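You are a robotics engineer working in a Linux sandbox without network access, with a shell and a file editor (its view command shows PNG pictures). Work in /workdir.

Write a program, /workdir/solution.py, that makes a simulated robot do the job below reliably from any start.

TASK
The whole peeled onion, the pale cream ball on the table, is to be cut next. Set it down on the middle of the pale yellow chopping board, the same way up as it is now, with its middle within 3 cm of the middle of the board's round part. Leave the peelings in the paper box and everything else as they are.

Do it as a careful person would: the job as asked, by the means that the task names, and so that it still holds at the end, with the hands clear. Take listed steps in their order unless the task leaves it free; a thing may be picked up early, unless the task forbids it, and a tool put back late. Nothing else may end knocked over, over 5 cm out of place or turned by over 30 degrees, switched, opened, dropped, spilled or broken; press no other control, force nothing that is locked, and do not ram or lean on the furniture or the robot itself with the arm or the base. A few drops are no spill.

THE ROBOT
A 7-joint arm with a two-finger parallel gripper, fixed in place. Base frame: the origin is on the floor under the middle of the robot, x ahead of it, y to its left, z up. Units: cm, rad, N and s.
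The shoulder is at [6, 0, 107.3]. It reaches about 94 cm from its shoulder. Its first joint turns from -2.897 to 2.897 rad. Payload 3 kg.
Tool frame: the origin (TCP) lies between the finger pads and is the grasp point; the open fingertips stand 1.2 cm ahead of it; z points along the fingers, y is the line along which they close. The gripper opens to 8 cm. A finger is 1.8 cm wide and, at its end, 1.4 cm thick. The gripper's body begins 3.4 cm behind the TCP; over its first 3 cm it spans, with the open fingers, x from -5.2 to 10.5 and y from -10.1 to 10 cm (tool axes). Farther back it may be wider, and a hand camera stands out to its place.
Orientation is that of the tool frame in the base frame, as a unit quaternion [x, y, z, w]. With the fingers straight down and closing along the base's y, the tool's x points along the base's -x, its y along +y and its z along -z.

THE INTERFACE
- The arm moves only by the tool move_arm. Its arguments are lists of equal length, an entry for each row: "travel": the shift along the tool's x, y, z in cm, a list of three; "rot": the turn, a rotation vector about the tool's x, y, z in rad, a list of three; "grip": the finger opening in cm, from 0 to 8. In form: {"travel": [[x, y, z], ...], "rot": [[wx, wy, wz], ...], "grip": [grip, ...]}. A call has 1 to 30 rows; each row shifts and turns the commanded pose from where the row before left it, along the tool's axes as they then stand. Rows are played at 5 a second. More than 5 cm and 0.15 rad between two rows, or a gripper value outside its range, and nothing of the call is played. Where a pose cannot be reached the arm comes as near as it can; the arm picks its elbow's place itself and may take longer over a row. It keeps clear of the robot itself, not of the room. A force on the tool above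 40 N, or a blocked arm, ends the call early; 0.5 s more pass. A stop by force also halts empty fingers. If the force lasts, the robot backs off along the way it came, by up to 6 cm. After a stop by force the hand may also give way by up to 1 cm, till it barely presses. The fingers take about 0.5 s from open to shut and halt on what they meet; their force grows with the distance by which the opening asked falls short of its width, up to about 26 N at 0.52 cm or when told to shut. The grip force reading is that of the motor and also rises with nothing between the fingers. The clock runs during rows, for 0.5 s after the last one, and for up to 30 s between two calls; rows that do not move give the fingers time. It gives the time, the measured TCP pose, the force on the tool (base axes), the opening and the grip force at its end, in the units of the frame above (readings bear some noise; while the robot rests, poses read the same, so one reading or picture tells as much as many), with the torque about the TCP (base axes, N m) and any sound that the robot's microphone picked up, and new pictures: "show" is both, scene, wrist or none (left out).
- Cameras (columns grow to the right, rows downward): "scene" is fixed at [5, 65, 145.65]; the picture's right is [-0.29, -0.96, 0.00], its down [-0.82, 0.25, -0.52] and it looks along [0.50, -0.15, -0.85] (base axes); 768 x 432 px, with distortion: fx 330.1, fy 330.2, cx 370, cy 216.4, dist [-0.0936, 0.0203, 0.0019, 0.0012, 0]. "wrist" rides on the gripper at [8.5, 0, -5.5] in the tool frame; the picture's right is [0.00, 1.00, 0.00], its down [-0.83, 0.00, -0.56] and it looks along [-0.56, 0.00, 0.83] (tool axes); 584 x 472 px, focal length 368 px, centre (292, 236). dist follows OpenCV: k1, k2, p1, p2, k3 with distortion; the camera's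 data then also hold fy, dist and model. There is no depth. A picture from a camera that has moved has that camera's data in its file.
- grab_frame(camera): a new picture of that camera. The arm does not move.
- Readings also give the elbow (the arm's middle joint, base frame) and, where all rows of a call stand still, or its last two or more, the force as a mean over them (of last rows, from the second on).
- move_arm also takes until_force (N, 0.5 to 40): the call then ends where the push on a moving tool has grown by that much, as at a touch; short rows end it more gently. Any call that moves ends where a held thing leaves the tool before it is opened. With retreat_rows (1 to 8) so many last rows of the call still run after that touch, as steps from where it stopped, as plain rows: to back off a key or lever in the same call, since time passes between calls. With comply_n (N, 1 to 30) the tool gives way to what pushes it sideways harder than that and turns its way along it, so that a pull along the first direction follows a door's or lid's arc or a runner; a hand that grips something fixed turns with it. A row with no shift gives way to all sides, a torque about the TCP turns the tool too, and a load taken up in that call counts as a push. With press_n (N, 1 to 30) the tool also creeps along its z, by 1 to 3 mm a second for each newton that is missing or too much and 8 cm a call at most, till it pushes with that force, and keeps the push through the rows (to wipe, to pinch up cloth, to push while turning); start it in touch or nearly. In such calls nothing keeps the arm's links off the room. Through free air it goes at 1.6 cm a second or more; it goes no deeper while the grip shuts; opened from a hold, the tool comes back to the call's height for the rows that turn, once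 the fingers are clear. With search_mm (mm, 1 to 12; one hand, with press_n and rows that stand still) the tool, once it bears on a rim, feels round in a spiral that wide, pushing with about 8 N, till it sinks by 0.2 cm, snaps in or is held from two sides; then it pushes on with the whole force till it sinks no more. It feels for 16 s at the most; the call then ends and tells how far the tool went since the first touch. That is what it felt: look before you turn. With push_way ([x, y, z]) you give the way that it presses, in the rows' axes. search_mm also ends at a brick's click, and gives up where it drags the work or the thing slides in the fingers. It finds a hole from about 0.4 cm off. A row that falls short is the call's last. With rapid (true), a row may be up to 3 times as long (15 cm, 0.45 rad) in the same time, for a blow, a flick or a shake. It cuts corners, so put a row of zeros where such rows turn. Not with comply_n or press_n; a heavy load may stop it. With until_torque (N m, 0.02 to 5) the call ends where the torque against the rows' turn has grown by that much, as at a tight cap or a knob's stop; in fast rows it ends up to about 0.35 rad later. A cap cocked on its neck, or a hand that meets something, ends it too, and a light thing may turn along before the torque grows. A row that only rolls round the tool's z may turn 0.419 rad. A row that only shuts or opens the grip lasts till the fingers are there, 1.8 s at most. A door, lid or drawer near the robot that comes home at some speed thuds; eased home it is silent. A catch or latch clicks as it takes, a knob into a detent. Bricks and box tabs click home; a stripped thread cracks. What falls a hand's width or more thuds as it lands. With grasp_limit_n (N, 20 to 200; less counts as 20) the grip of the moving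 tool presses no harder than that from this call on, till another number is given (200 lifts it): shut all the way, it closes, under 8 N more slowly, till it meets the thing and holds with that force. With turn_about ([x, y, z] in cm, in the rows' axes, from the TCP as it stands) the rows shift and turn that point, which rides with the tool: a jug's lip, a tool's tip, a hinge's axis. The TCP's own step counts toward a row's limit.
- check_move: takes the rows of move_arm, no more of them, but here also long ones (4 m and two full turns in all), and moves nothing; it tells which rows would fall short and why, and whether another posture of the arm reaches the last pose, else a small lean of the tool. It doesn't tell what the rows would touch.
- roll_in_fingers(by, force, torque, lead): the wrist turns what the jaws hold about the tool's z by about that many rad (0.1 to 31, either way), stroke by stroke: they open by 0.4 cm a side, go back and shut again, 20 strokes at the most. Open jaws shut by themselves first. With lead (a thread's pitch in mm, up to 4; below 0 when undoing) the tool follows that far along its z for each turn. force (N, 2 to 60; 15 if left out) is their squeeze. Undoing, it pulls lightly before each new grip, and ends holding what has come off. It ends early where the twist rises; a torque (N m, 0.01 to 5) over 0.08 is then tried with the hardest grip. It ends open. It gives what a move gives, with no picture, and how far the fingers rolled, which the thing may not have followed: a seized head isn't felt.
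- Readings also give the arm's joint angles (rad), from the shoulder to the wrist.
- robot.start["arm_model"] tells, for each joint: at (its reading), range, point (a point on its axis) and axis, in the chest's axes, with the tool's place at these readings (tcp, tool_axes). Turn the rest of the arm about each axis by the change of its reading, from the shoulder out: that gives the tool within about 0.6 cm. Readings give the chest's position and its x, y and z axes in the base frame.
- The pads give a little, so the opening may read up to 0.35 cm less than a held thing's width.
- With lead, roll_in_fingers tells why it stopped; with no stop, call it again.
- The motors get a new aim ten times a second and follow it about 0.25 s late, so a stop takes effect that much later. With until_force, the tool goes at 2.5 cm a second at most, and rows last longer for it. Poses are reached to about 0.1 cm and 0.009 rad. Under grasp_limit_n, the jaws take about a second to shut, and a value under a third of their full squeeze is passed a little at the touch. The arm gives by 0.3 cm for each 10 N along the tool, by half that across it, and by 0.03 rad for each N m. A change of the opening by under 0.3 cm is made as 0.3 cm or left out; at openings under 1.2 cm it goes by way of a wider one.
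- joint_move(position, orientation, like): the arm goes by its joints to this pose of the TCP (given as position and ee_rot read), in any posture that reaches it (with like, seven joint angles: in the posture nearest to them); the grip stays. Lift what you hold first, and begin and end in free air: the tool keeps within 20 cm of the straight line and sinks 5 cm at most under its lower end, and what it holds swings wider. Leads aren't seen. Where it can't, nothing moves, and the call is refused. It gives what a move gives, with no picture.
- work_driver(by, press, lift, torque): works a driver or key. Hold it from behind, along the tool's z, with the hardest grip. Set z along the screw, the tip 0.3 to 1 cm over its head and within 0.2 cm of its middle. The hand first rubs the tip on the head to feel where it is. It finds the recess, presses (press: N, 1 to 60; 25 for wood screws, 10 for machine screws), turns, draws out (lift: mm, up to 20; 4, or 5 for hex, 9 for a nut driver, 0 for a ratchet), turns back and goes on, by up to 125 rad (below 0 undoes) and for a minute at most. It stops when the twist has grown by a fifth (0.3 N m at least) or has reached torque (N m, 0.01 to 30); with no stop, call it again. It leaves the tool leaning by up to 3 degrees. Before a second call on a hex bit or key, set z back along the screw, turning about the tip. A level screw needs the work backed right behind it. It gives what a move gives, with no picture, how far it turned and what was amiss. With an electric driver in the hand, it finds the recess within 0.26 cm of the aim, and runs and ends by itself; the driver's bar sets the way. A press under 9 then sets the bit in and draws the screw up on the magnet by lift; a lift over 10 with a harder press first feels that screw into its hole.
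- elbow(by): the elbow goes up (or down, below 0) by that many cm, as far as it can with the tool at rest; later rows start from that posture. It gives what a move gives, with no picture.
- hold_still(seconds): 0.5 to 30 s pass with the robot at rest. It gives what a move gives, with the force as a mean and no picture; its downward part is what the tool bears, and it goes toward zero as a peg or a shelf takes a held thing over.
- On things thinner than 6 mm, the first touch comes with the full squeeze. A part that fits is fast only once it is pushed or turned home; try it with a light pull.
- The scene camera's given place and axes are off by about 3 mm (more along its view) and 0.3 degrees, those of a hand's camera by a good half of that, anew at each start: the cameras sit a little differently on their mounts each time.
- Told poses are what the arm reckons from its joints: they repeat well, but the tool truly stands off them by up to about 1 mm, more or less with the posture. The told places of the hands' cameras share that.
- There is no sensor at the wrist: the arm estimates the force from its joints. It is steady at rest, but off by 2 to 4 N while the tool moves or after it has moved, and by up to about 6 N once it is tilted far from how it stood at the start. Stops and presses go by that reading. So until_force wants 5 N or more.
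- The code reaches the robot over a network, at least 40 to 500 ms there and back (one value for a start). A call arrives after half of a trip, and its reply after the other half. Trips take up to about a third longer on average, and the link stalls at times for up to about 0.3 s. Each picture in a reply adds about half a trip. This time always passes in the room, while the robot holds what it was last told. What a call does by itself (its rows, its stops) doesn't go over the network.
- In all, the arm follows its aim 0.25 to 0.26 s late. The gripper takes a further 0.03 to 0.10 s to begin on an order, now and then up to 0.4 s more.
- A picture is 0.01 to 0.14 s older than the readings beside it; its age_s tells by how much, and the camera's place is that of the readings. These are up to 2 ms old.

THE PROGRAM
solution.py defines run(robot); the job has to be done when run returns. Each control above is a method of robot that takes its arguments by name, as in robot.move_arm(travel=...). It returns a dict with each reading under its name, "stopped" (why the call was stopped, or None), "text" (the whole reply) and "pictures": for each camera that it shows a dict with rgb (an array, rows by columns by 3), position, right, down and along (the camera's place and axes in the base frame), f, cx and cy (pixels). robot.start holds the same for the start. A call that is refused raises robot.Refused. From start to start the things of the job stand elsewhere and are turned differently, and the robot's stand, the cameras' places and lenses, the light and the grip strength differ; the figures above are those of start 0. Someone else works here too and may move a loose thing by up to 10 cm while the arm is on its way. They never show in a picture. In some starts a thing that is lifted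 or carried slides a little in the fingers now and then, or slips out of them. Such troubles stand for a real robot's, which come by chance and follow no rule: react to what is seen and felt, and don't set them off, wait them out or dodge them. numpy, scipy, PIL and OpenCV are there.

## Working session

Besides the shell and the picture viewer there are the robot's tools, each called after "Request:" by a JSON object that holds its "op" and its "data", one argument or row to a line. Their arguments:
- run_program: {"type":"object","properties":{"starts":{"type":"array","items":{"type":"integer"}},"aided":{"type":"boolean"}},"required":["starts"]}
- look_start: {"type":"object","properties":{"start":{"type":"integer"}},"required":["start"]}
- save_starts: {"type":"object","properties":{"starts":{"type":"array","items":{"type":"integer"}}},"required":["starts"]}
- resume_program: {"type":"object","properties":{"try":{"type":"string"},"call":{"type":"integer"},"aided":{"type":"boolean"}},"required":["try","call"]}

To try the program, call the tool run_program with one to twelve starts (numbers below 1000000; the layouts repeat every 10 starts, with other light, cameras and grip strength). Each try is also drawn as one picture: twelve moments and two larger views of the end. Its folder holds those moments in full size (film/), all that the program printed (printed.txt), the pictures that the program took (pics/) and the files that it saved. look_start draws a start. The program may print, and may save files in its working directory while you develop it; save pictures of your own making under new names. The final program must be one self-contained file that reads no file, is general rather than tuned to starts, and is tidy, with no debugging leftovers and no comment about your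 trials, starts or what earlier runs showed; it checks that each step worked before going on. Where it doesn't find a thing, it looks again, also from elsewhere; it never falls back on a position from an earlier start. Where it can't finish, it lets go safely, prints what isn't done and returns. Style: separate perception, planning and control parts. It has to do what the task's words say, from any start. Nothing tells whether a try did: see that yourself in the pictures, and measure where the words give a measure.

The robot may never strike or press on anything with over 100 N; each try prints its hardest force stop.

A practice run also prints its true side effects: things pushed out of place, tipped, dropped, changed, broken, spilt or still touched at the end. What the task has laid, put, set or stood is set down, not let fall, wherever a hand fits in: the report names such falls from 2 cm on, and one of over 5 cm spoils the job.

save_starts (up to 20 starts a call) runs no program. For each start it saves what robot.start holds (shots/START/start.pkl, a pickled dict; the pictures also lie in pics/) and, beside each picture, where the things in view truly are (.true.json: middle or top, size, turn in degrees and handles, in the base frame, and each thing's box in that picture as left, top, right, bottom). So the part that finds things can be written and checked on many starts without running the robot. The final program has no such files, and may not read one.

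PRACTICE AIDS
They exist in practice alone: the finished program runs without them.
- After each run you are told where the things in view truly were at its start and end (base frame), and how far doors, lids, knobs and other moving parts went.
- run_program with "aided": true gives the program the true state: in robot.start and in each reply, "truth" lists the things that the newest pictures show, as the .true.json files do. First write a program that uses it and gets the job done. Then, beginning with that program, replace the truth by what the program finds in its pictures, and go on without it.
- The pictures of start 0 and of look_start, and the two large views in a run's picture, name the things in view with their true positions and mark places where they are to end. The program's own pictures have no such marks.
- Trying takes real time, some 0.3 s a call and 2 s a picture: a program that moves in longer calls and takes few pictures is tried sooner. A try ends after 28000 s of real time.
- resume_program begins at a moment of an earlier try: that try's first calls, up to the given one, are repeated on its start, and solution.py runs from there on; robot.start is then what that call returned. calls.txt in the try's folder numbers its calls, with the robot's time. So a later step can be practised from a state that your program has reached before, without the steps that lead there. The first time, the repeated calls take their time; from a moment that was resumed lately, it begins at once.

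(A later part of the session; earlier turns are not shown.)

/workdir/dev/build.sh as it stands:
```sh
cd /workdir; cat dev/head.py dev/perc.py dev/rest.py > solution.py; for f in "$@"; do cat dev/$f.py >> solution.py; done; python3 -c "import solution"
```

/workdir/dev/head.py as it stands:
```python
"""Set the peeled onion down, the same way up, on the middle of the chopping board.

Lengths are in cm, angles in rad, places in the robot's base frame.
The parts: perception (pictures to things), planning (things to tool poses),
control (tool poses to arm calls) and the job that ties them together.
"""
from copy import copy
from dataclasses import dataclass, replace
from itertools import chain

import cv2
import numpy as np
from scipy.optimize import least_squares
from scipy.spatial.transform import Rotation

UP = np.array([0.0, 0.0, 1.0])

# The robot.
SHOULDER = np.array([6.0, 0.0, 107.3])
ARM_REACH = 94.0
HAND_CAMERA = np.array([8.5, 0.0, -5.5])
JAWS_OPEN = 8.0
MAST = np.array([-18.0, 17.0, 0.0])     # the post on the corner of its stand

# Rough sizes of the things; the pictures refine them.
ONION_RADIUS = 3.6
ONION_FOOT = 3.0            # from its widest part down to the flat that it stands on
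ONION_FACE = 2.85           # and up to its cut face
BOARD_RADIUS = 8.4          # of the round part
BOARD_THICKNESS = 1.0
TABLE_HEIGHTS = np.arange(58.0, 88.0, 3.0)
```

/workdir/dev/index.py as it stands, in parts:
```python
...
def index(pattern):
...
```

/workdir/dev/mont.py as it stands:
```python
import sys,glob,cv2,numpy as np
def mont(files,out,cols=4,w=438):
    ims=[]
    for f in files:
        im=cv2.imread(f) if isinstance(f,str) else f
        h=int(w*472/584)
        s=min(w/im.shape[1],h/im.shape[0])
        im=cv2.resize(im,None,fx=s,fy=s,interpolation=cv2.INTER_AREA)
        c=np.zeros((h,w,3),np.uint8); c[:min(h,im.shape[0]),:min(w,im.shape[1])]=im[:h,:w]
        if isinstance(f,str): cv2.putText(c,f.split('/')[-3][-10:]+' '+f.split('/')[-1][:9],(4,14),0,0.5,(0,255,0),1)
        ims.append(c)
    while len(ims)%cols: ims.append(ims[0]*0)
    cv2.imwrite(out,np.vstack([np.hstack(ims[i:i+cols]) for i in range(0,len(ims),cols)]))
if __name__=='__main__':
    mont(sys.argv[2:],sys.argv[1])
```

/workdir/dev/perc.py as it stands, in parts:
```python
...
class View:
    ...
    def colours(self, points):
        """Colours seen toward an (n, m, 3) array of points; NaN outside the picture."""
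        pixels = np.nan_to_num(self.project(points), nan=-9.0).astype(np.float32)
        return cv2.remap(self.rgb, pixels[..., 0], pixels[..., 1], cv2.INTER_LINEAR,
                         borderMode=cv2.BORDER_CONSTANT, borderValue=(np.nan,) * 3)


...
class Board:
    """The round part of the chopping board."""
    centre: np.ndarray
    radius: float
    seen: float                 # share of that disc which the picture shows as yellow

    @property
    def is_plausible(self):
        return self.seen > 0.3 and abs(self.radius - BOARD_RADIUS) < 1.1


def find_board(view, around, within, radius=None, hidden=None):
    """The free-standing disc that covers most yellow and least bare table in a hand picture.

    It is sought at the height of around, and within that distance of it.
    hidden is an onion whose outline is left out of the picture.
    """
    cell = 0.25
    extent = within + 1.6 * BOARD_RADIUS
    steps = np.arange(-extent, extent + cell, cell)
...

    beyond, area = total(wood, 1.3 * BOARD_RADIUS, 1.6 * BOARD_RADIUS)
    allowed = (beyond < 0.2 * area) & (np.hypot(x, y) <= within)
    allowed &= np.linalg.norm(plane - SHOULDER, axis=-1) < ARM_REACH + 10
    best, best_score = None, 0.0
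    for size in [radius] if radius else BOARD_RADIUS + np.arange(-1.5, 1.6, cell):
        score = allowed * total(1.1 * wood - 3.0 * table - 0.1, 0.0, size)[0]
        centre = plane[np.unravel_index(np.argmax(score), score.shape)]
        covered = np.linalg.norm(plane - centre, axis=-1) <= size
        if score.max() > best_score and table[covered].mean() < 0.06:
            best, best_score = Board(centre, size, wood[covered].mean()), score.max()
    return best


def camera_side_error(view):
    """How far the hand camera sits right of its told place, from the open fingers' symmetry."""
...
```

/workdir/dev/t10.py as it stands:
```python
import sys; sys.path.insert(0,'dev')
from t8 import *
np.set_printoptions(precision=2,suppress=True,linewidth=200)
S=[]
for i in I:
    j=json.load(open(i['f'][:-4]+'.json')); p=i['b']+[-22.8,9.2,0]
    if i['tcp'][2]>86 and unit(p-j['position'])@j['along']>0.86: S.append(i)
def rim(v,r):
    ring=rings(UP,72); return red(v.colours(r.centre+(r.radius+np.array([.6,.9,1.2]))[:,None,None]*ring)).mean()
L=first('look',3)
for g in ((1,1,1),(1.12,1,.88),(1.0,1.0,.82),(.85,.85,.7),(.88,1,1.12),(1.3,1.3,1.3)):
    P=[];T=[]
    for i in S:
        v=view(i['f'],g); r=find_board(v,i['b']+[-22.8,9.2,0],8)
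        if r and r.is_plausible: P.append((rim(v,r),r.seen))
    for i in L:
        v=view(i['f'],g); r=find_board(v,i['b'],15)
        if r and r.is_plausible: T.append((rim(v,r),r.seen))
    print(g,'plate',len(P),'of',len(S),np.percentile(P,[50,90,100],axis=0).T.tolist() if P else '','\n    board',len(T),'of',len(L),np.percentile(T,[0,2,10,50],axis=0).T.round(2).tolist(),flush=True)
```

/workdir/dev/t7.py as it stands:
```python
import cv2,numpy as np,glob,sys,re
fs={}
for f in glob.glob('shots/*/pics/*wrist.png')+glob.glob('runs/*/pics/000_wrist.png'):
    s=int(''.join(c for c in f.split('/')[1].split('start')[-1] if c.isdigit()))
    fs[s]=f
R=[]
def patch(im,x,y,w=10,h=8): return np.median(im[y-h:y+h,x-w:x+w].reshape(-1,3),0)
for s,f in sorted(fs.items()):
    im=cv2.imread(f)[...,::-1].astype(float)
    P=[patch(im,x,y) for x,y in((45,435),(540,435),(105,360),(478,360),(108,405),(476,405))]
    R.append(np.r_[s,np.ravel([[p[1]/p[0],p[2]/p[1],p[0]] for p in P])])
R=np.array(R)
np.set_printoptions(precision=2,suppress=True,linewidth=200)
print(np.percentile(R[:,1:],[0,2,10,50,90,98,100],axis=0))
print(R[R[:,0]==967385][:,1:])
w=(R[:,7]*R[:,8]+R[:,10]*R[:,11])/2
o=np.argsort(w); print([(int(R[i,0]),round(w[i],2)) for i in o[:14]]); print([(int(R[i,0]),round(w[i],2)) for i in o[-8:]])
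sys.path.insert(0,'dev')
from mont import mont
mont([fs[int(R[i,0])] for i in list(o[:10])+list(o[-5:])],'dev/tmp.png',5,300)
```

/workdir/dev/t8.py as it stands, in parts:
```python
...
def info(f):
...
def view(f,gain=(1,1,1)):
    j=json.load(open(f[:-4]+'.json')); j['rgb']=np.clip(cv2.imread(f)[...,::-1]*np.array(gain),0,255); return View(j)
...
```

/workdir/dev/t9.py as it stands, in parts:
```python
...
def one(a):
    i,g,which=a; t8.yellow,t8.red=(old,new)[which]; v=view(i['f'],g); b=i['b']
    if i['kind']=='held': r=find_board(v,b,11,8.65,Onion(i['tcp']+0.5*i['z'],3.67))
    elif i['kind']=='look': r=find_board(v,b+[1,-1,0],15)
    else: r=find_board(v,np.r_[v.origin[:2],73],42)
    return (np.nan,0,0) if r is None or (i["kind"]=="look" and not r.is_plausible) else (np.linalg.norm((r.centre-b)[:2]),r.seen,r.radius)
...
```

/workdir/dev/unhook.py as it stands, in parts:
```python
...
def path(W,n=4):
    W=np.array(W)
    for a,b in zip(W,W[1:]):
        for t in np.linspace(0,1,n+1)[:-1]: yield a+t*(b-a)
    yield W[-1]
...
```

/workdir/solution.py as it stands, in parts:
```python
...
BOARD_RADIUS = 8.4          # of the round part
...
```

View /workdir/dev/tmp.png

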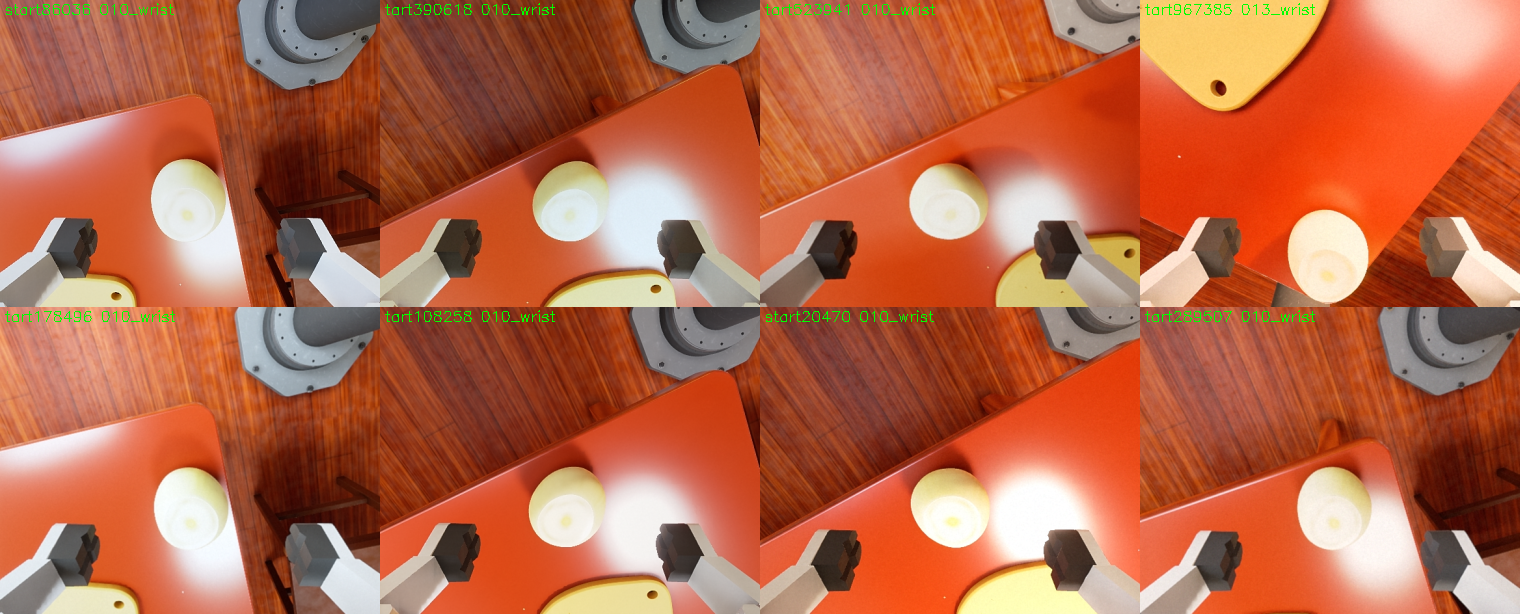

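```bash
cd /workdir; cat >> dev/t7.py <<'E'
for c in (13,16,4):
    m=0.5*(np.log(R[:,c])-np.log(R[:,c+1])); w=0.5*(np.log(R[:,c])+np.log(R[:,c+1]))
    print(c,'green gain',np.exp(np.percentile(m,[0,1,5,50,95,99,100])),'cool',np.exp(np.percentile(w,[0,1,5,50,95,99,100])))
E
python3 dev/t7.py | tail -3
python3 - <<'E'
import sys,glob; sys.path.insert(0,'dev')
from mont import mont
import cv2
fs=[glob.glob(f'runs/02[78]_start{s}/pics/{k}_wrist.png')[0] for s,k in [(75925,'012'),(289507,'012'),(178496,'012')]]
mont(fs,'dev/tmp.png',3,500)
from t8 import *
for f in fs:
    i=info(f); v=view(f); x,y=np.meshgrid(*[np.arange(-5,5,.25)]*2); print(np.nanmedian(v.colours(i['b']+np.stack([x,y,0*x],-1)).reshape(-1,3),0))
E
```

```text
13 green gain [0.94 0.95 0.97 1.   1.03 1.04 1.05] cool [0.8  0.85 0.89 0.98 1.07 1.1  1.13]
16 green gain [0.94 0.96 0.97 1.   1.02 1.03 1.04] cool [0.67 0.85 0.92 1.   1.07 1.1  1.13]
4 green gain [0.97 0.98 0.99 1.01 1.04 1.05 1.05] cool [0.79 0.85 0.87 0.94 1.02 1.04 1.07]
[235.49321 219.24979 149.22935]
[251.7788  224.6661  121.67534]
[190.86678 181.60608 153.5304 ]
[191.502   183.38263 154.39447]
[243.85349  215.21202  110.721634]
[nan nan nan]
[nan nan nan]
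[nan nan nan]
[nan nan nan]
[nan nan nan]
[242.51167 216.9963  119.58081]
[242.41377 218.42496 122.78   ]
[234.52625 211.892   120.88454]
[254.08228 237.5406  135.34535]
[236.15472 213.63054 120.39606]
[248.43292  223.95609  126.716125]
[213.65396 189.30853 117.23093]
[245.81055 230.02696 157.39482]
[216.5097  192.11374 113.24637]
[231.80048  205.80603  122.373825]
[220.08865 229.60188 167.03717]
[238.5511  246.11507 162.23145]
[nan nan nan]
[nan nan nan]
[220.45004  217.12509  111.242065]
[223.88141 234.11958 170.63081]
[217.11746 227.05026 165.45085]
[188.18356 205.61368 210.56212]
[139.3399  109.76922  95.75569]
[198.39915 207.93422 152.21107]
[207.09572 215.0759  146.48479]
[212.17331 217.8539  139.35667]
[224.082   229.43663 142.92148]
[203.56447  202.71628  113.424034]
[203.3999  189.23694  85.84683]
[198.32727 184.51718  83.69084]
[226.67676 226.32983 151.57033]
[232.47379 248.62418 217.95363]
[215.83192 216.33908 146.80283]
[203.18665 203.6402  137.54544]
[236.67575 223.22098 168.3336 ]
[247.28108 229.20021 142.65845]
[211.93715 204.28906 115.71788]
[225.58846 217.50043 123.65141]
[227.45613 201.32306  98.75857]
[231.16542 210.18231 116.50534]
[247.2161  224.66438 125.05076]
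[nan nan nan]
[nan nan nan]
[nan nan nan]
[249.88382 227.63672 127.51235]
[254.6271  233.08855 121.50682]
[245.89952 224.20554 126.02202]
[254.63654  238.10873  117.017914]
[245.37048  223.56029  125.086426]
[254.61122 241.46724 135.3479 ]
[234.39969 226.22772 128.45415]
[224.54636 217.24796 129.09116]
[230.75763 210.13547 117.13011]
[235.15141 214.51167 119.45244]
[239.6716  219.18231 122.51691]
[252.37149 232.51913 130.06342]
[219.77264 196.30771 116.05136]
[224.32835 200.37727 118.93059]
[212.9371  191.20273 120.07826]
[228.93216 215.68018 166.79794]
[218.49335  193.47687  127.494995]
[245.94446 218.29373 145.00986]
[nan nan nan]
[251.51776 251.24829 186.1507 ]
[nan nan nan]
[nan nan nan]
[221.98337 215.53926 125.15096]
[nan nan nan]
[nan nan nan]
[nan nan nan]
[nan nan nan]
[nan nan nan]
[235.04126 236.18501 205.00623]
[237.07573 238.23259 202.2998 ]
[231.17725 231.9235  196.23492]
[214.29956 216.70177 167.18924]
[226.94557 213.16063 110.43708]
[208.9799   196.24564  100.993324]
[213.35358 209.78001 142.19261]
[248.62094 251.78036 222.68097]
[209.00943 205.65016 156.91428]
[230.05861 226.06755 172.1438 ]
[252.81781 238.01683 150.03357]
[229.52884 211.91202 116.80993]
[nan nan nan]
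[nan nan nan]
[225.95483 201.82697  97.49344]
[222.54617 209.32722 128.81612]
[236.57895 222.63705 137.314  ]
[nan nan nan]
[nan nan nan]
[nan nan nan]
[165.34914 152.34798 112.12528]
[198.51936 186.89137 131.78448]
[186.40955  177.02884  122.359795]
[204.3476  194.86163 134.95325]
[198.75732 163.20547  72.09609]
[210.42093 172.81807  76.78633]
[223.17494  200.86256  125.457016]
[234.9053  230.89577 195.07271]
[233.6207  213.36002 147.35054]
[225.88576 206.3953  143.44687]
[254.19641 254.18365 202.63968]
[207.42998 189.4183  122.02931]
[253.22052 247.98293 180.82663]
[254.04944 250.7074  148.20726]
[254.2836  254.22855 157.06311]
[254.14929 227.47588 109.64279]
[242.65967 218.67741 175.86797]
[237.70547 214.1872  172.66626]
[nan nan nan]
[nan nan nan]
[252.7854  229.85284 203.23871]
[254.1305  254.10118 182.94281]
[254.20848 254.08508 169.88892]
[254.0799  232.72168 111.08202]
[234.82834 219.046   176.02103]
[246.20395 231.39204 185.27849]
[nan nan nan]
[nan nan nan]
[253.7715  240.35023 216.73422]
[248.50313 240.09966 175.05823]
[254.19913 254.18282 184.76524]
[254.10184 240.2453  163.50742]
[254.13402 243.46936 115.61021]
[252.48251 241.01108 173.00021]
[251.35402 236.06412 169.5069 ]
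[232.652   212.2277  173.94315]
[247.20074 224.09299 183.03105]
[229.34735 212.943   167.29922]
[239.844   230.51675 173.13538]
[251.7818  241.25294 179.6727 ]
[253.86966 253.61504 201.05629]
[245.05588 218.24344 118.43224]
[236.01297 210.38792 113.28789]
[243.48605 220.30814 132.49629]
[253.66002 237.34981 159.49883]
[253.48785 233.20316 142.49538]
[254.00905 252.5627  156.2161 ]
[241.17503 225.7628  157.68588]
[232.67073 212.38196 126.53207]
[nan nan nan]
[nan nan nan]
[244.29198 216.6796  113.89182]
[244.09982 228.12439 155.73352]
[239.7651  224.35896 153.3107 ]
[nan nan nan]
[nan nan nan]
[nan nan nan]
[191.99448 166.2612  118.52668]
[203.66324 179.19713 123.58772]
[214.1134  188.92981 128.93762]
[224.1532  198.97534 133.43317]
[215.2121   175.28049   98.728424]
[207.49936 168.78471  94.98354]
[245.75345 215.01727 119.74718]
[253.17586 238.43666 167.8223 ]
[232.79929  207.59814  118.387596]
[240.0328   214.2275   121.921295]
[nan nan nan]
[215.93109 199.8382  121.65381]
[254.75116 243.93149 170.3307 ]
[254.82498 248.83356 173.31693]
[240.10474  219.70251  124.431595]
[205.18887 197.68364 155.38387]
[187.81541 180.68726 141.36594]
[160.3962  153.24521 136.55594]
[182.98172 138.95616 109.31583]
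[198.5521  157.31502 132.80249]
[198.98125 174.18066 150.58229]
[192.79749 159.10864 137.40105]
[191.6183   152.91858  116.246506]
[223.96411  194.6128   113.332535]
[211.81494 177.43527  86.74262]
[220.76749  185.1387    90.583786]
[248.64243 220.9837  127.2318 ]
[254.27164 238.63971 168.06947]
[241.93022 220.83627 133.95108]
[232.93884 212.84634 129.31825]
[nan nan nan]
[232.32596 215.03809 133.21442]
[nan nan nan]
[nan nan nan]
[220.46872 193.93777  92.11315]
[235.84709 220.02213 144.63867]
[237.76608 221.90979 145.87814]
[110.10323   91.57853   60.169872]
[124.09509  105.13454   67.733406]
[122.44064  99.82559  50.36094]
[145.24753  115.992256  61.698105]
[162.69202  131.32312   70.956795]
[167.482    132.63754   72.084885]
[161.40375  126.124985  71.51801 ]
[212.96161 171.71706  75.54268]
[210.62811 169.74194  74.50192]
[237.84378 217.21524 134.89081]
[223.24817 211.73663 166.47545]
[231.52856 211.3689  136.53027]
[218.15224 198.86157 126.93402]
[227.05469 237.22284 240.93149]
[244.09413 253.96524 210.37045]
[237.31018 245.5397  186.13225]
[226.7915  234.80325 177.90323]
[254.68332 254.68417 156.85823]
[224.13223 230.85837 172.96182]
[241.33197 248.62024 186.59837]
[nan nan nan]
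[nan nan nan]
[224.1693  236.5905  190.07877]
[246.61765 254.16077 228.1172 ]
[220.37854 232.3515  202.1763 ]
[246.18594 254.38931 230.44397]
[225.92587 239.14517 209.53261]
[232.5007  233.23773 152.95761]
[225.64603 226.05185 148.25424]
[212.3036  207.41608 138.11871]
[235.76225 245.64207 191.45654]
[229.12378 227.10867 152.10583]
[229.89894 227.73438 152.30751]
[nan nan nan]
[247.17981 222.51434 145.64429]
[227.99863 205.33641 137.36147]
[240.62335 216.84328 145.44249]
[224.94696 193.14651  94.25482]
[253.7321  244.93735 163.86525]
[242.05174 219.25975 151.72194]
[254.42767 233.93909 163.88956]
[236.42606 214.31041 149.1133 ]
[229.29935 197.0388   96.76759]
[250.4646  223.64886 135.54747]
[240.74841 215.19812 130.8239 ]
[253.95798 235.97314 177.00662]
[211.52373  190.81116  117.441895]
[208.07338 182.60461 121.54129]
[206.95184  179.6688   121.118454]
[173.02682  115.580894  82.58774 ]
[148.17636 104.88758  49.78887]
[166.78812 121.64111  56.92572]
[203.54442 153.75986  64.5641 ]
[201.34235  151.82373   63.721073]
[229.82999  200.41263  113.724236]
[249.8388  228.80553 175.4894 ]
[210.34906 182.19073 106.59534]
[226.94418  196.60934  116.392075]
[nan nan nan]
[254.23491 248.91861 149.57745]
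[nan nan nan]
[nan nan nan]
[251.80595 226.83636 105.77162]
[254.28128 250.34355 164.92839]
[250.03395 238.83887 153.66165]
[243.06393 235.23901 173.63254]
[254.2351  251.31801 183.3883 ]
[239.28769 215.47952 100.34975]
[251.98007 239.70451 148.4743 ]
[235.14224 223.6943  138.13983]
[164.02658 131.10234  68.7236 ]
[182.47925 144.98518  69.67627]
[253.23302 248.21458 186.68372]
[254.27411 248.88913 178.3169 ]
[244.85828 237.02345 173.5552 ]
[245.78786 221.2753  102.77178]
[254.16853 245.8734  154.8255 ]
[231.14096 220.27626 137.56902]
[200.27318 158.34048  70.04004]
[174.1301   137.69571   58.217518]
[200.20822 164.64812  75.38375]
[216.4244  178.91595  84.20671]
[210.34094 173.91113  82.62686]
[206.63965 168.56116  79.81526]
[201.30286  162.83655   78.757935]
[193.348    150.17798   60.047096]
[216.54942 169.04947  68.71898]
[245.64882 222.86473 123.97986]
[252.3967  234.75356 132.1156 ]
[245.27719 222.35652 117.72201]
[233.58157 211.79028 111.94212]
[231.2093  214.6614  140.67584]
[248.10448 223.61661 119.97603]
[230.92139 213.95459 139.1717 ]
[211.36465 195.85358 126.948  ]
[212.32889  185.80789   88.938095]
[240.44278 223.21603 146.49176]
[220.23273 204.13852 131.96301]
[nan nan nan]
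[nan nan nan]
[202.56891 192.28018 141.03189]
[208.18025 193.06642 155.94093]
[190.68137 177.23407 141.34973]
[198.03107 185.7519  145.42728]
[200.45943 190.20982 140.81552]
[214.17622  189.6966   107.853035]
[195.49701 172.42416  97.3116 ]
[230.34706 198.31625 112.73135]
[226.67313 211.30972 138.77615]
[214.48097 189.42296 103.62196]
[231.73837 204.5998  112.8076 ]
[254.42056 243.79648 150.79773]
[238.59085 211.85767 105.52896]
[228.19241 229.10602 145.79613]
[215.90146 216.06784 137.61533]
[242.13559 213.05511  98.75636]
[nan nan nan]
[nan nan nan]
[nan nan nan]
[nan nan nan]
[nan nan nan]
[224.51508 189.79126  76.86243]
[246.23438 208.99042  85.06535]
[247.58102 212.57007  92.43245]
[253.31552 217.49573  92.44423]
[225.30469  192.55592   83.557434]
[239.13916  204.2988    89.118866]
[219.65543 195.40845 122.25702]
[233.22221 222.26735 176.07465]
[233.77939 209.42783 142.46024]
[228.07849 204.52637 138.51584]
[229.56494 222.31052 151.76956]
[249.47275 235.5747  136.83844]
[nan nan nan]
[nan nan nan]
[214.77124 195.85138  97.36809]
[250.23485 242.99734 168.89078]
[223.95467 217.0889  149.73924]
[222.14139 229.75748 233.63399]
[168.55103 116.40886  95.99631]
[251.6183  243.57315 170.2688 ]
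[229.29161 222.66922 152.41891]
[224.24391 216.51877 141.69362]
[237.53793 227.3094  144.849  ]
[221.85193  204.44257  122.602806]
[218.01227  189.30426   82.885254]
[208.00742 180.3742   78.32839]
[208.26807  191.44525  122.518166]
[239.65529 237.03796 192.21599]
[214.64896 197.74536 129.53052]
[211.87196 195.51236 126.99196]
[254.72311 254.63803 206.84956]
[241.6518  234.06248 132.77686]
[251.72714 251.88745 166.83029]
[237.03577 234.94571 151.79349]
[226.11063 217.6359  118.5266 ]
[229.2346  228.47656 158.42955]
[254.74077 254.67241 183.44003]
[nan nan nan]
[nan nan nan]
[nan nan nan]
[251.66212 250.9286  179.18152]
[254.56116 254.5515  194.29044]
[245.7185  245.46542 183.43051]
[246.57872 246.44826 188.71944]
[251.30011 249.78325 184.39017]
[254.32181 253.86028 189.53018]
[231.38303 225.49371 129.90868]
[254.32504 254.32855 234.77731]
[226.12704 218.9403  139.70494]
[246.65309 238.80261 152.77878]
[nan nan nan]
[254.81836 238.65063 113.28631]
[nan nan nan]
[nan nan nan]
[254.8065  250.38818 103.77391]
[nan nan nan]
[254.78189 234.83507 112.6656 ]
[254.84286  250.16579  119.033844]
[254.84758 247.54163 113.33501]
[254.82498 226.22682  91.16901]
[237.43607 224.11595 130.96088]
[247.66069 234.2977  140.59851]
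[nan nan nan]
[nan nan nan]
[217.30914 181.08908 146.86095]
[254.58263 253.84    139.53194]
[254.41908 250.2988  121.05323]
[254.6495  239.23575 113.8195 ]
[254.79018  254.68369  124.600685]
[254.7395  250.30945 112.82146]
[254.71527 247.37994 111.47403]
[253.1015  216.1683  120.51518]
[254.69153 254.46115 149.861  ]
[254.57103  235.34839  126.885925]
[254.59976 238.02737 128.52763]
[237.65683 221.26834 152.7763 ]
[217.36613 200.60184 128.69455]
[229.0188   209.59091  127.225975]
[238.29782 218.23065 132.74059]
[221.82173  201.73372  117.727196]
[238.51654 216.6694  125.92302]
[nan nan nan]
[nan nan nan]
[nan nan nan]
[237.52985 216.66068 128.82297]
[231.20212 210.88892 125.2345 ]
[229.7952  209.62515 124.44739]
[nan nan nan]
[233.07448 211.31906 120.82769]
[nan nan nan]
[nan nan nan]
[nan nan nan]
[237.50377 216.04124 126.51122]
[233.63806 212.29807 123.83622]
[219.76283  199.60197  116.127335]
[231.82365 211.7049  126.67775]
[234.05768 212.82812 124.72714]
[237.56775 217.04236 130.20609]
[242.74585 221.81119 133.34608]
[239.85101 219.1918  131.76077]
[225.6518   206.1824   123.551025]
[241.8768  220.9935  132.96646]
[242.95395 221.88412 133.36694]
[240.95802 220.07373 132.25053]
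[234.52313 214.32205 128.61047]
[250.61461 229.0769  137.95651]
[223.99591 204.60016 122.53885]
[253.4519  231.64807 139.58759]
[230.19519  210.28287  126.178154]
[217.84418 198.9389  119.11889]
[230.57559 210.63597 126.43573]
[230.16197 210.23717 126.13617]
[234.06433 213.82277 128.33316]
[222.70163 203.4343  121.97089]
[227.5717  207.8529  124.59594]
[237.53998 217.00952 130.39679]
[226.91951 207.24771 124.25527]
[227.74176 208.03568 124.77789]
[207.14502 189.11684 112.91474]
[220.08237  200.96002  120.461525]
[234.31097 213.96277 128.56772]
[209.80417 191.52852 114.45333]
[239.60565 218.86794 131.48288]
[254.58429 235.24329 141.78098]
[221.46399 202.29346 121.20688]
[229.03723 209.14737 125.51462]
[229.93811 210.06805 126.02457]
[246.09854 224.85992 135.32947]
[243.47162 222.4784  133.80301]
[253.29971 231.52353 139.50111]
[231.06335 211.103   126.66117]
[242.24504 221.32756 133.07219]
[227.21446  207.51924  124.374466]
[235.71461 215.32426 129.28552]
[224.87161  205.40709  123.061386]
[213.49503 194.91553 116.61977]
[218.23499  199.33167  119.311745]
[244.25244 223.18005 134.31287]
[244.33015 223.25764 134.26067]
[229.11374 209.33298 125.68262]
[253.9526  232.13013 139.90015]
[250.30988 239.03624 214.90031]
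[214.80046 207.66003 163.38022]
[237.38069 226.20811 198.80234]
[254.42465 250.09137 205.31804]
[240.8023  228.17096 186.13272]
[245.36694 227.2523  140.17764]
[198.5162  187.92151 165.96066]
[252.67035 238.85204 182.62144]
[254.4979  241.98325 187.75627]
[234.83922 228.5545  174.09633]
[254.50168 244.4474  150.52626]
[237.31969 225.95047 196.87866]
[242.4082  230.86752 201.6101 ]
[nan nan nan]
[nan nan nan]
[238.36765 236.36371 214.43738]
[242.06915 239.0403  214.24117]
[254.51637 244.69203 183.32648]
[236.85085 224.73932 186.06741]
[251.44843 231.0083  135.17859]
[247.81506 235.95203 204.71513]
[254.26468 246.86377 213.81863]
[nan nan nan]
[nan nan nan]
[220.08698 213.31055 186.25267]
[232.67615 226.67499 202.1195 ]
[239.42032 234.17604 207.65057]
[222.11794 217.3554  194.22992]
[239.77567 234.2195  208.39401]
[225.56802 210.70181 143.69926]
[226.79272 212.19495 145.07375]
[229.40427 213.60991 150.51175]
[254.038   238.06154 165.21335]
[230.34377 213.05603 146.05856]
[226.68376 209.7825  143.22256]
[nan nan nan]
[254.15213 243.725   179.87239]
[nan nan nan]
[nan nan nan]
[252.08694 229.5849  132.40851]
< truncated lines 498-2077 >
[236.98366 227.54857 164.26907]
[222.32568 213.56186 154.08766]
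[254.4924  254.49364 195.511  ]
[247.586   239.96342 193.88155]
[254.49344 254.44476 178.94617]
[nan nan nan]
[nan nan nan]
[254.49008 249.11629 186.25464]
[240.98402  218.22571  107.429245]
[254.43987 250.97775 185.13614]
[239.91913 231.18318 169.72818]
[nan nan nan]
[nan nan nan]
[nan nan nan]
[167.82114 158.71707 120.10709]
[172.07513 162.03258 119.74716]
[178.3924   167.12564  119.184875]
[181.31293 169.3068  118.92888]
[186.42712 160.3696   94.16382]
[191.01451 164.105    96.84265]
[228.75444  201.03294   95.930016]
[246.54085 235.24153 155.92216]
[224.26428  200.96024  105.712425]
[248.6352  223.0069  117.92153]
[74.75214 66.11849 63.00099]
[250.91237 247.0647  210.08817]
[111.62253 106.43774  99.83708]
[243.75426 240.17361 207.86304]
[235.09729 231.57281 200.16074]
[247.8899  243.98105 207.13791]
[254.59712 253.33575 161.6344 ]
[187.75943 191.73862 181.69565]
[187.40569 191.79745 179.87665]
[nan nan nan]
[nan nan nan]
[168.91199 166.18997 141.84578]
[239.5584  243.1147  217.15117]
[242.77364 243.85452 219.561  ]
[234.38446 233.21588 210.72774]
[243.61786 243.73694 234.18112]
[252.07498 251.52872 189.58638]
[234.65997 234.10316 176.38957]
[253.85114 246.54886 176.25381]
[240.62628 241.09872 214.28288]
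[246.73264 241.78867 184.99045]
[238.74005 233.97913 179.5275 ]
[245.59781 227.86699 176.37701]
[254.29294 237.81174 191.87506]
[251.33875 233.2989  179.98642]
[nan nan nan]
[nan nan nan]
[246.41045 228.74135 177.91151]
[234.75204 210.00952 116.32593]
[241.0203  223.83386 171.27988]
[254.17279 237.83228 182.19122]
[nan nan nan]
[nan nan nan]
[nan nan nan]
[237.45558 228.37984 191.34924]
[246.31369 237.11723 205.97939]
[236.37091 227.87111 200.7804 ]
[239.39432 230.10196 206.31564]
[230.40695 206.99945 123.32936]
[225.60422 202.95322 120.14257]
[218.50343  195.79947  123.786194]
[248.06471 232.99034 198.98474]
[253.7539 231.6113 161.8197]
[237.7154  214.34464 150.22733]
[214.05241 218.03471 198.11453]
[218.60257 223.34752 206.99011]
[213.82355 217.90175 199.46645]
[211.74081 214.45145 177.1459 ]
[223.33649 226.06921 186.75076]
[197.20804 201.02347 184.03168]
[201.58005 205.2524  186.23593]
[205.40448  202.16728  123.299774]
[200.9033  200.81526 136.50731]
[175.1426  161.006   147.16467]
[205.79628 209.60999 190.1594 ]
[207.1621  209.97156 177.76834]
[224.74309 229.2457  209.41919]
[205.1073  201.32208 120.20734]
[210.42747 212.69333 167.49837]
[189.35004 191.56723 151.84064]
[169.18237 161.0794  135.86513]
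[165.77246 137.07985 113.61012]
[177.25146 164.43842 132.40205]
[157.54266 139.09727 106.68778]
[177.56863 166.33223 114.05653]
[177.14023 157.56436  80.77715]
[187.32986 166.67593  85.42998]
[187.00146 181.45782 102.32397]
[195.23917 198.77472 172.35114]
[193.66074 190.1665  115.59039]
[210.4253  206.8401  125.64621]
[253.30112 240.95068 194.49457]
[233.73595 222.1874  175.87643]
[250.76593 237.85051 182.11674]
[236.24313 223.72043 172.24393]
[238.63733 226.67299 174.65657]
[246.81976 234.29443 182.92955]
[245.93716  223.83813  120.798294]
[235.16095 223.15414 174.1862 ]
[241.73775 229.42084 179.10742]
[148.23811 134.47113 102.28115]
[148.06976 133.89362 101.63037]
[167.67181 148.69081  88.89755]
[182.07805 162.08286  98.29776]
[203.10907 182.09177 110.80986]
[196.11723 177.69107 111.81246]
[192.84384 172.48508 108.96408]
[211.5336  185.3664   85.43613]
[217.1197  190.77911  87.73685]
[208.56332 191.19997 129.62024]
[217.16582 210.33896 170.11633]
[219.49716 204.80907 143.71793]
[231.44858 216.47089 151.65762]
[nan nan nan]
[244.47516 221.76083 130.0201 ]
[254.0094  243.3687  127.13333]
[254.28314 237.41592 138.7911 ]
[254.28534 237.77168 138.89883]
[254.2434  253.35822 143.92847]
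[245.6622  221.12703 124.61319]
[247.35556 222.57037 125.23588]
[nan nan nan]
[nan nan nan]
[252.46602 239.25848 142.64386]
[253.4316  244.1792  207.10968]
[253.72598 251.58821 221.22894]
[254.0171  253.62697 248.02524]
[253.91298 251.07953 231.51715]
[254.18674 252.33206 159.88623]
[254.20284 252.02054 159.31372]
[253.63927 236.43045 156.74802]
[253.87936 242.51933 185.05637]
[253.67346 238.43448 174.20322]
[254.20526 253.34619 192.09494]
[205.20505  194.37024  119.431244]
[233.14206 224.32715 154.24644]
[241.31721 229.43863 143.15442]
[nan nan nan]
[nan nan nan]
[246.45671 233.91702 145.8931 ]
[224.85068 204.32509 102.2006 ]
[232.97462 220.82655 135.08017]
[223.02528 211.55655 129.13379]
[nan nan nan]
[nan nan nan]
[nan nan nan]
[138.99026 122.78534  81.84674]
[144.83768  128.82605   82.578865]
[157.81819 141.0029   88.87959]
[138.84164  119.872116  73.86284 ]
[163.44933 131.35777  64.99674]
[168.45663  135.27371   67.195526]
[221.11479  207.84471  125.048645]
[226.11124 218.9591  145.7331 ]
[212.1083  194.48851 118.45203]
[214.97354 197.22446 120.04725]
[nan nan nan]
[220.76962 201.86143 119.0621 ]
[235.78098 197.31139  81.41908]
[200.60147 188.35553 140.70929]
[188.72528 176.65778 132.52214]
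[223.46071 204.32475 118.46379]
[nan nan nan]
[nan nan nan]
[nan nan nan]
[nan nan nan]
[nan nan nan]
[207.52493 165.936    56.84567]
[235.9894  194.25638  74.72283]
[231.37465  191.65207   76.114105]
[246.99474  202.17409   78.650856]
[212.15646  176.34961   63.708885]
[208.16089  173.1584    62.402004]
[240.28378 222.79181 140.10938]
[236.7991  221.28915 153.11958]
[235.0719  218.9162  142.81497]
[218.01257 203.10788 132.43027]
[nan nan nan]
[234.01605 223.58545 189.18877]
[216.19864 201.95721 159.90457]
[222.83994 212.01309 157.14893]
[227.37036 215.4384  161.98538]
[241.13841 229.01712 170.85185]
[211.42154 192.88896 106.13483]
[184.21693 167.03415 148.4965 ]
[183.8539  167.71992 150.02534]
[nan nan nan]
[nan nan nan]
[186.99268 170.81126 150.67363]
[232.57858 221.88077 167.65451]
[221.23447  204.54105  122.527565]
[216.3302  204.13042 142.22958]
[230.83228 207.34833 105.65184]
[213.85541 201.20416 136.66277]
[225.9659  213.12238 147.15791]
[185.2623  168.04053 150.4151 ]
[187.9385  170.6868  153.49194]
[231.39447 219.44466 178.33841]
[207.96155 199.47235 153.2816 ]
[227.14995 218.52213 165.82098]
[218.23227 209.33731 158.89925]
[211.73528 188.05708 111.56563]
[207.98543 184.66684 109.90727]
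[227.23077 200.0047  106.29304]
[226.86304 215.18251 152.24078]
[222.06332  198.2354   111.586494]
[225.86545 201.60138 113.14896]
[231.0234  208.89221 107.90838]
[233.18713 215.65475 122.60483]
[233.37347 211.25812 109.34111]
[nan nan nan]
[nan nan nan]
[216.65465 195.79831 100.45844]
[229.4407  207.32362 106.65596]
[197.46219  178.83975   93.485374]
[216.71466 195.91194 102.53673]
[129.23193  85.81574  66.43265]
[117.00029   75.584816  57.67112 ]
[219.9931  204.80725 121.36217]
[240.30722 218.24075 114.69877]
[141.3885  125.1842  107.58309]
[232.26706 209.95047 107.92934]
[207.77469 187.58649  97.04876]
[229.39395 207.069   107.57199]
[nan nan nan]
[nan nan nan]
[125.07279  87.18388  68.08803]
[226.50702 206.00302 106.50383]
[229.7454  207.41888 105.89198]
[230.04997 207.85312 106.80344]
[232.74089 210.31079 108.16266]
[221.10074 198.29672  99.18851]
[236.47182  212.22319  106.641235]
[207.58308 198.03253 127.29581]
[198.2476  187.51816 122.64309]
[184.4415  174.74722  93.59888]
[205.37674 193.3125  106.4866 ]
[132.6623   111.026436  87.20244 ]
[132.5765    99.73418   61.517113]
[147.70898  115.907234  58.29096 ]
[164.43878  121.323006  50.482857]
[157.89926 116.27476  48.08583]
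[221.6066  202.0528  118.10645]
[219.09186 206.95612 149.76994]
[239.7709  220.47676 135.76154]
[219.49796  201.69064  124.036804]
[nan nan nan]
[224.67767 214.31305 154.46315]
[227.22781 214.09804 138.4076 ]
[165.29199 157.34784 134.69672]
[236.27744 224.36064 154.68658]
[240.01585 227.88416 157.1524 ]
[212.57706 194.92407 105.7969 ]
[221.14915 210.09586 143.81915]
[210.7626  199.60626 133.43445]
[219.87256 209.30945 147.2792 ]
[218.43999 207.66434 143.25282]
[220.45038 209.2746  142.18027]
[227.2638   205.35611  103.258835]
[176.5218  156.68468 139.82687]
[181.08365 160.2171  142.89018]
[nan nan nan]
[nan nan nan]
[154.44046 137.1962  123.40066]
[179.376   167.06894 134.13164]
[176.8269  160.92278 135.44844]
[187.09842 171.48497 133.44308]
[191.54387 175.42258 122.20989]
[193.24037 165.5264   95.92316]
[198.41846 169.97687  98.58409]
[227.413   202.76996 106.07333]
[220.24078 209.5762  144.74567]
[219.58723  197.77225  104.395584]
[220.53004 198.64172 105.10463]
[nan nan nan]
[253.69638 236.5098  204.11945]
[241.93037 224.28813 173.8323 ]
[nan nan nan]
[nan nan nan]
[254.4484  240.97426 190.90764]
[242.35959 217.25632 124.85928]
[nan nan nan]
[nan nan nan]
[nan nan nan]
[nan nan nan]
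[nan nan nan]
[249.7745  231.45837 173.77718]
[246.21349 228.96236 171.64604]
[239.32042 223.35306 169.69875]
[233.27397 218.79245 168.17046]
[225.03847  205.94391  127.027954]
[253.57697 233.25752 144.52219]
[242.82658 217.17256 141.57135]
[240.4375  224.25726 180.06076]
[233.97888 210.34753 141.10284]
[231.83536 208.5647  139.86026]
[254.27266 226.21063 120.57244]
[254.20047 240.98001 141.018  ]
[254.06662 215.2008  110.17776]
[nan nan nan]
[254.20761 232.83571 123.85512]
[251.57239 204.85071 108.28552]
[254.23032  222.59941  110.052895]
[254.2069  223.21817 105.78121]
[254.17798 207.94391  98.39579]
[nan nan nan]
[nan nan nan]
[nan nan nan]
[129.90054   93.89188   57.271736]
[182.12419 134.3037   69.78367]
[194.42975 141.4922   73.40129]
[215.89128 152.87332  78.53247]
[220.13301  146.43646   64.031654]
[217.98633 145.2067   63.48585]
[nan nan nan]
[254.17644  204.3161    80.661224]
[242.98767  183.15216   93.318565]
[254.17401  207.31299   88.577995]
[254.25204  215.06818   99.282684]
[254.18921 218.86615 101.84169]
[nan nan nan]
[nan nan nan]
[nan nan nan]
[124.304596  89.495674  54.52454 ]
[187.7132   138.57568   71.411194]
[203.97772 147.40282  76.55726]
[212.39304 149.08907  76.34689]
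[232.53688 154.9328   65.2697 ]
[233.65779 155.82089  66.1338 ]
[nan nan nan]
[nan nan nan]
[254.12881 205.09395  96.84888]
[254.20084  205.32484   80.965034]
[254.19244 207.70161  97.84779]
[254.23465  210.35118   99.798645]
[nan nan nan]
[nan nan nan]
[nan nan nan]
[198.36108  148.59413   80.305916]
[185.47626 136.55702  71.37782]
[216.01404  157.18231   83.100845]
[251.20618 177.9497   92.33368]
[220.80963  146.8099    62.021355]
[214.91681 142.60468  59.82016]
[nan nan nan]
[254.0388  221.2539  113.53048]
[nan nan nan]
[254.2008  208.95508 111.06012]
[254.20535  215.04001   92.057465]
[254.29329 217.16661 101.54284]
[254.24258  235.9538   111.902596]
[nan nan nan]
[nan nan nan]
[nan nan nan]
[132.46054   95.47127   57.482155]
[195.80711 144.40906  76.0092 ]
[197.3048   143.86488   75.014725]
[209.2057  148.27765  76.14427]
[236.36882 158.1594   69.33473]
[207.97995  138.68973   60.048347]
[nan nan nan]
[254.21513 196.26102  77.78926]
[253.00319 195.26775  99.52085]
[254.19406 209.76808  90.92893]
[254.15749  202.49103   92.385345]
[254.1721   212.85541  101.305145]
[nan nan nan]
[nan nan nan]
[nan nan nan]
[149.04965 107.78262  66.13417]
[183.22476 135.11652  70.47566]
[200.73615 145.87701  76.09392]
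[223.08423 157.47539  81.22287]
[238.63925 159.32378  68.22417]
[236.17441 157.89076  67.58563]
[nan nan nan]
[nan nan nan]
[254.16035  209.50403   98.476715]
[254.22931 204.31003  80.50881]
[254.33847 208.02843  99.74931]
[254.19217  217.90523  105.635345]
[nan nan nan]
[nan nan nan]
[nan nan nan]
[186.53802 139.47278  75.47147]
[206.26117 153.16714  80.38387]
[199.10841 144.85619  75.29917]
[232.03796 162.66797  83.93286]
[217.0944   144.26627   60.898735]
[206.5857   137.18523   57.764244]
[nan nan nan]
[254.11278 227.45818 116.61076]
[nan nan nan]
[254.2142  204.82932  87.46502]
[254.19662 213.1435   99.07385]
[254.18225 230.81564 108.84827]
[nan nan nan]
[nan nan nan]
[nan nan nan]
[136.29877   99.02046   60.752953]
[194.59822 143.34692  74.44239]
[203.32922 147.5905   76.85633]
[203.95354 143.94586  73.23097]
[210.60056  140.22253   59.175423]
[226.34421 151.23767  64.61312]
[nan nan nan]
[254.1276  200.83337  79.81424]
[252.14894 193.33331  97.1669 ]
[254.2215  220.73106  94.02438]
[254.12335 205.21068  98.2491 ]
[254.24435  248.70323  118.304504]
[nan nan nan]
[nan nan nan]
[nan nan nan]
[144.20876  104.65705   63.040188]
[178.51299 131.4543   67.49809]
[197.88728 143.75781  74.95561]
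[228.22327  161.60416   83.189156]
[226.74518  152.05695   65.802505]
[224.06323 150.40083  64.96655]
[nan nan nan]
[nan nan nan]
[254.38464 203.07819  94.79789]
[246.7877   188.72891   73.584175]
[254.1933  219.89581 105.84776]
[254.18231 215.07407 102.9645 ]
[nan nan nan]
[nan nan nan]
[nan nan nan]
[145.29112 105.22534  65.20462]
[202.48352 149.27856  77.87598]
[213.52266 155.59705  81.57913]
[216.53484 152.87967  78.91321]
[220.764   147.8807   63.38443]
[229.6615   154.30296   66.254196]
[nan nan nan]
[254.23145  232.02432  119.606606]
[nan nan nan]
[254.14336  199.39061   85.007034]
[254.13138  227.94746  108.721924]
[254.31007 210.13614 101.33536]
[nan nan nan]
[nan nan nan]
[nan nan nan]
[177.27054 132.29277  71.45596]
[214.86774 158.21852  83.49946]
[209.06868 152.32883  79.84248]
[241.83485 171.23917  88.51147]
[223.26056  149.62393   65.025154]
[235.81866 158.56302  68.87883]
[nan nan nan]
[253.93964 194.6703   76.08538]
[247.27504 194.98936  97.76361]
[254.23366  202.6894    86.408325]
[254.1918   223.47101  107.872185]
[254.19756 226.23953 107.71955]
[nan nan nan]
[nan nan nan]
[nan nan nan]
[143.48795 104.1877   64.73982]
[177.32195  130.56023   66.770676]
[214.2239  156.37994  81.66266]
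[217.45929 154.01562  79.17331]
[216.6561  145.34406  61.73201]
[231.61351 155.8284   66.62719]
[nan nan nan]
[nan nan nan]
[254.3363  216.80756 102.76456]
[254.23181 210.06192  82.75838]
[254.13612 234.52716 114.45567]
[240.7825  192.72653  92.86716]
[nan nan nan]
[nan nan nan]
[nan nan nan]
[198.455   147.68887  79.90045]
[194.03    142.68118  74.64649]
[205.20699 150.02979  78.42098]
[225.473   159.45856  82.3791 ]
[216.22455  144.74106   62.137894]
[230.714    155.21571   66.732864]
[nan nan nan]
[254.2463  224.99902 115.71864]
[nan nan nan]
[254.17911 223.66818 119.8999 ]
[253.29988 197.22058  82.78412]
[254.27896 205.34645  98.85393]
[253.69861 203.11928  97.13347]
[nan nan nan]
[nan nan nan]
[nan nan nan]
[138.7897   100.481155  61.99661 ]
[188.38522 138.57404  71.8262 ]
[212.49503 155.51016  81.30986]
[212.95312  150.67795   77.288666]
[215.74081 145.00075  61.69369]
[233.27103  156.97957   67.754135]
[nan nan nan]
[254.21234 210.2226   82.79743]
[243.43454 200.778   101.11768]
[254.22386 201.92859  85.39569]
[254.22177  231.05554  114.035034]
[254.30634 222.5704  106.23985]
[nan nan nan]
[nan nan nan]
[nan nan nan]
[143.14548  103.85252   63.678116]
[184.61325 135.84251  69.44171]
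[211.54611 154.68698  81.09912]
[214.69461 151.60852  77.74331]
[228.86572 154.1629   66.01843]
[237.37848  159.77408   68.728195]
[nan nan nan]
[nan nan nan]
[250.70963 198.85559  91.95459]
[254.26088 206.34679  80.78316]
numpy/lib/_nanfunctions_impl.py:1216: RuntimeWarning: All-NaN slice encountered
  return fnb._ureduce(a, func=_nanmedian, keepdims=keepdims,
```

View /workdir/dev/tmp.png

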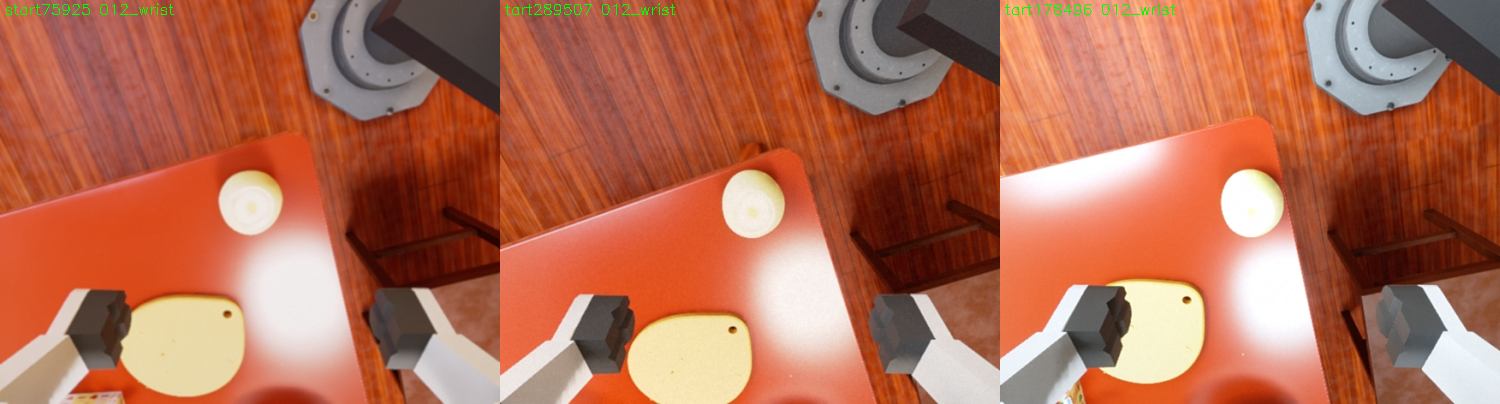

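```bash
cd /workdir; python3 - <<'E'
s=open('dev/perc.py').read()
old=s[s.index("    seen: float                 # share of that disc"):s.index("def find_board(")]
new='''    seen: float                 # share of that disc which the picture shows as yellow
    rim: float                  # share of its surroundings which it shows as bare table

    @property
    def is_plausible(self):
        """A pale disc counts only if it lies free: it might be part of a larger white one."""
        distinct = self.seen > 0.8 or (self.seen > 0.3 and self.rim > 0.47)
        return distinct and abs(self.radius - BOARD_RADIUS) < 1.1


'''
s=s.replace(old,new)
old=s[s.index("        covered = np.linalg.norm(plane - centre, axis=-1) <= size"):s.index("    return best\n\n\ndef camera_side_error")]
new='''        outside = np.linalg.norm(plane - centre, axis=-1) - size
        disc, rim = outside <= 0.0, (outside > 0.5) & (outside < 1.3)
        if score.max() > best_score and table[disc].mean() < 0.06:
            best = Board(centre, size, wood[disc].mean(), table[rim].mean())
            best_score = score.max()
'''
s=s.replace(old,new)
open('dev/perc.py','w').write(s)
E
grep -n "Board(" dev/*.py | grep -v solution_ | grep -v rest_v1; sh dev/build.sh; awk 'length>100' solution.py | wc -l
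export OMP_NUM_THREADS=1 OPENBLAS_NUM_THREADS=1; (python3 dev/t10.py > dev/t10.out 2>&1 &) ; python3 dev/t9.py held 2>&1 | cut -c1-120; sleep 60; cut -c1-200 dev/t10.out
```

```text
dev/perc.py:343:            best = Board(centre, size, wood[disc].mean(), table[rim].mean())
0
held (1, 1, 1) 1 77 bad 0 err [0.69 1.09 1.78] seen [0.28 0.47 0.5 ] r [8.65 8.65 8.65 8.65] []
held (1.12, 1, 0.88) 1 77 bad 0 err [0.59 1.03 1.78] seen [0.37 0.47 0.5 ] r [8.65 8.65 8.65 8.65] []
held (0.88, 1, 1.12) 1 77 bad 0 err [0.71 1.13 1.78] seen [0.16 0.45 0.49] r [8.65 8.65 8.65 8.65] []
held (0.7, 0.7, 0.7) 1 77 bad 0 err [0.69 1.09 1.78] seen [0.28 0.46 0.5 ] r [8.65 8.65 8.65 8.65] []
held (1.3, 1.3, 1.3) 1 77 bad 0 err [0.69 1.09 1.78] seen [0.1  0.42 0.48] r [8.65 8.65 8.65 8.65] []
(1, 1, 1) plate 0 of 180  
    board 233 of 233 [[0.6, 0.63, 0.64, 0.68], [0.7, 0.81, 0.83, 0.97]]
(1.12, 1, 0.88) plate 0 of 180  
    board 233 of 233 [[0.62, 0.64, 0.66, 0.69], [0.9, 0.91, 0.93, 0.98]]
```

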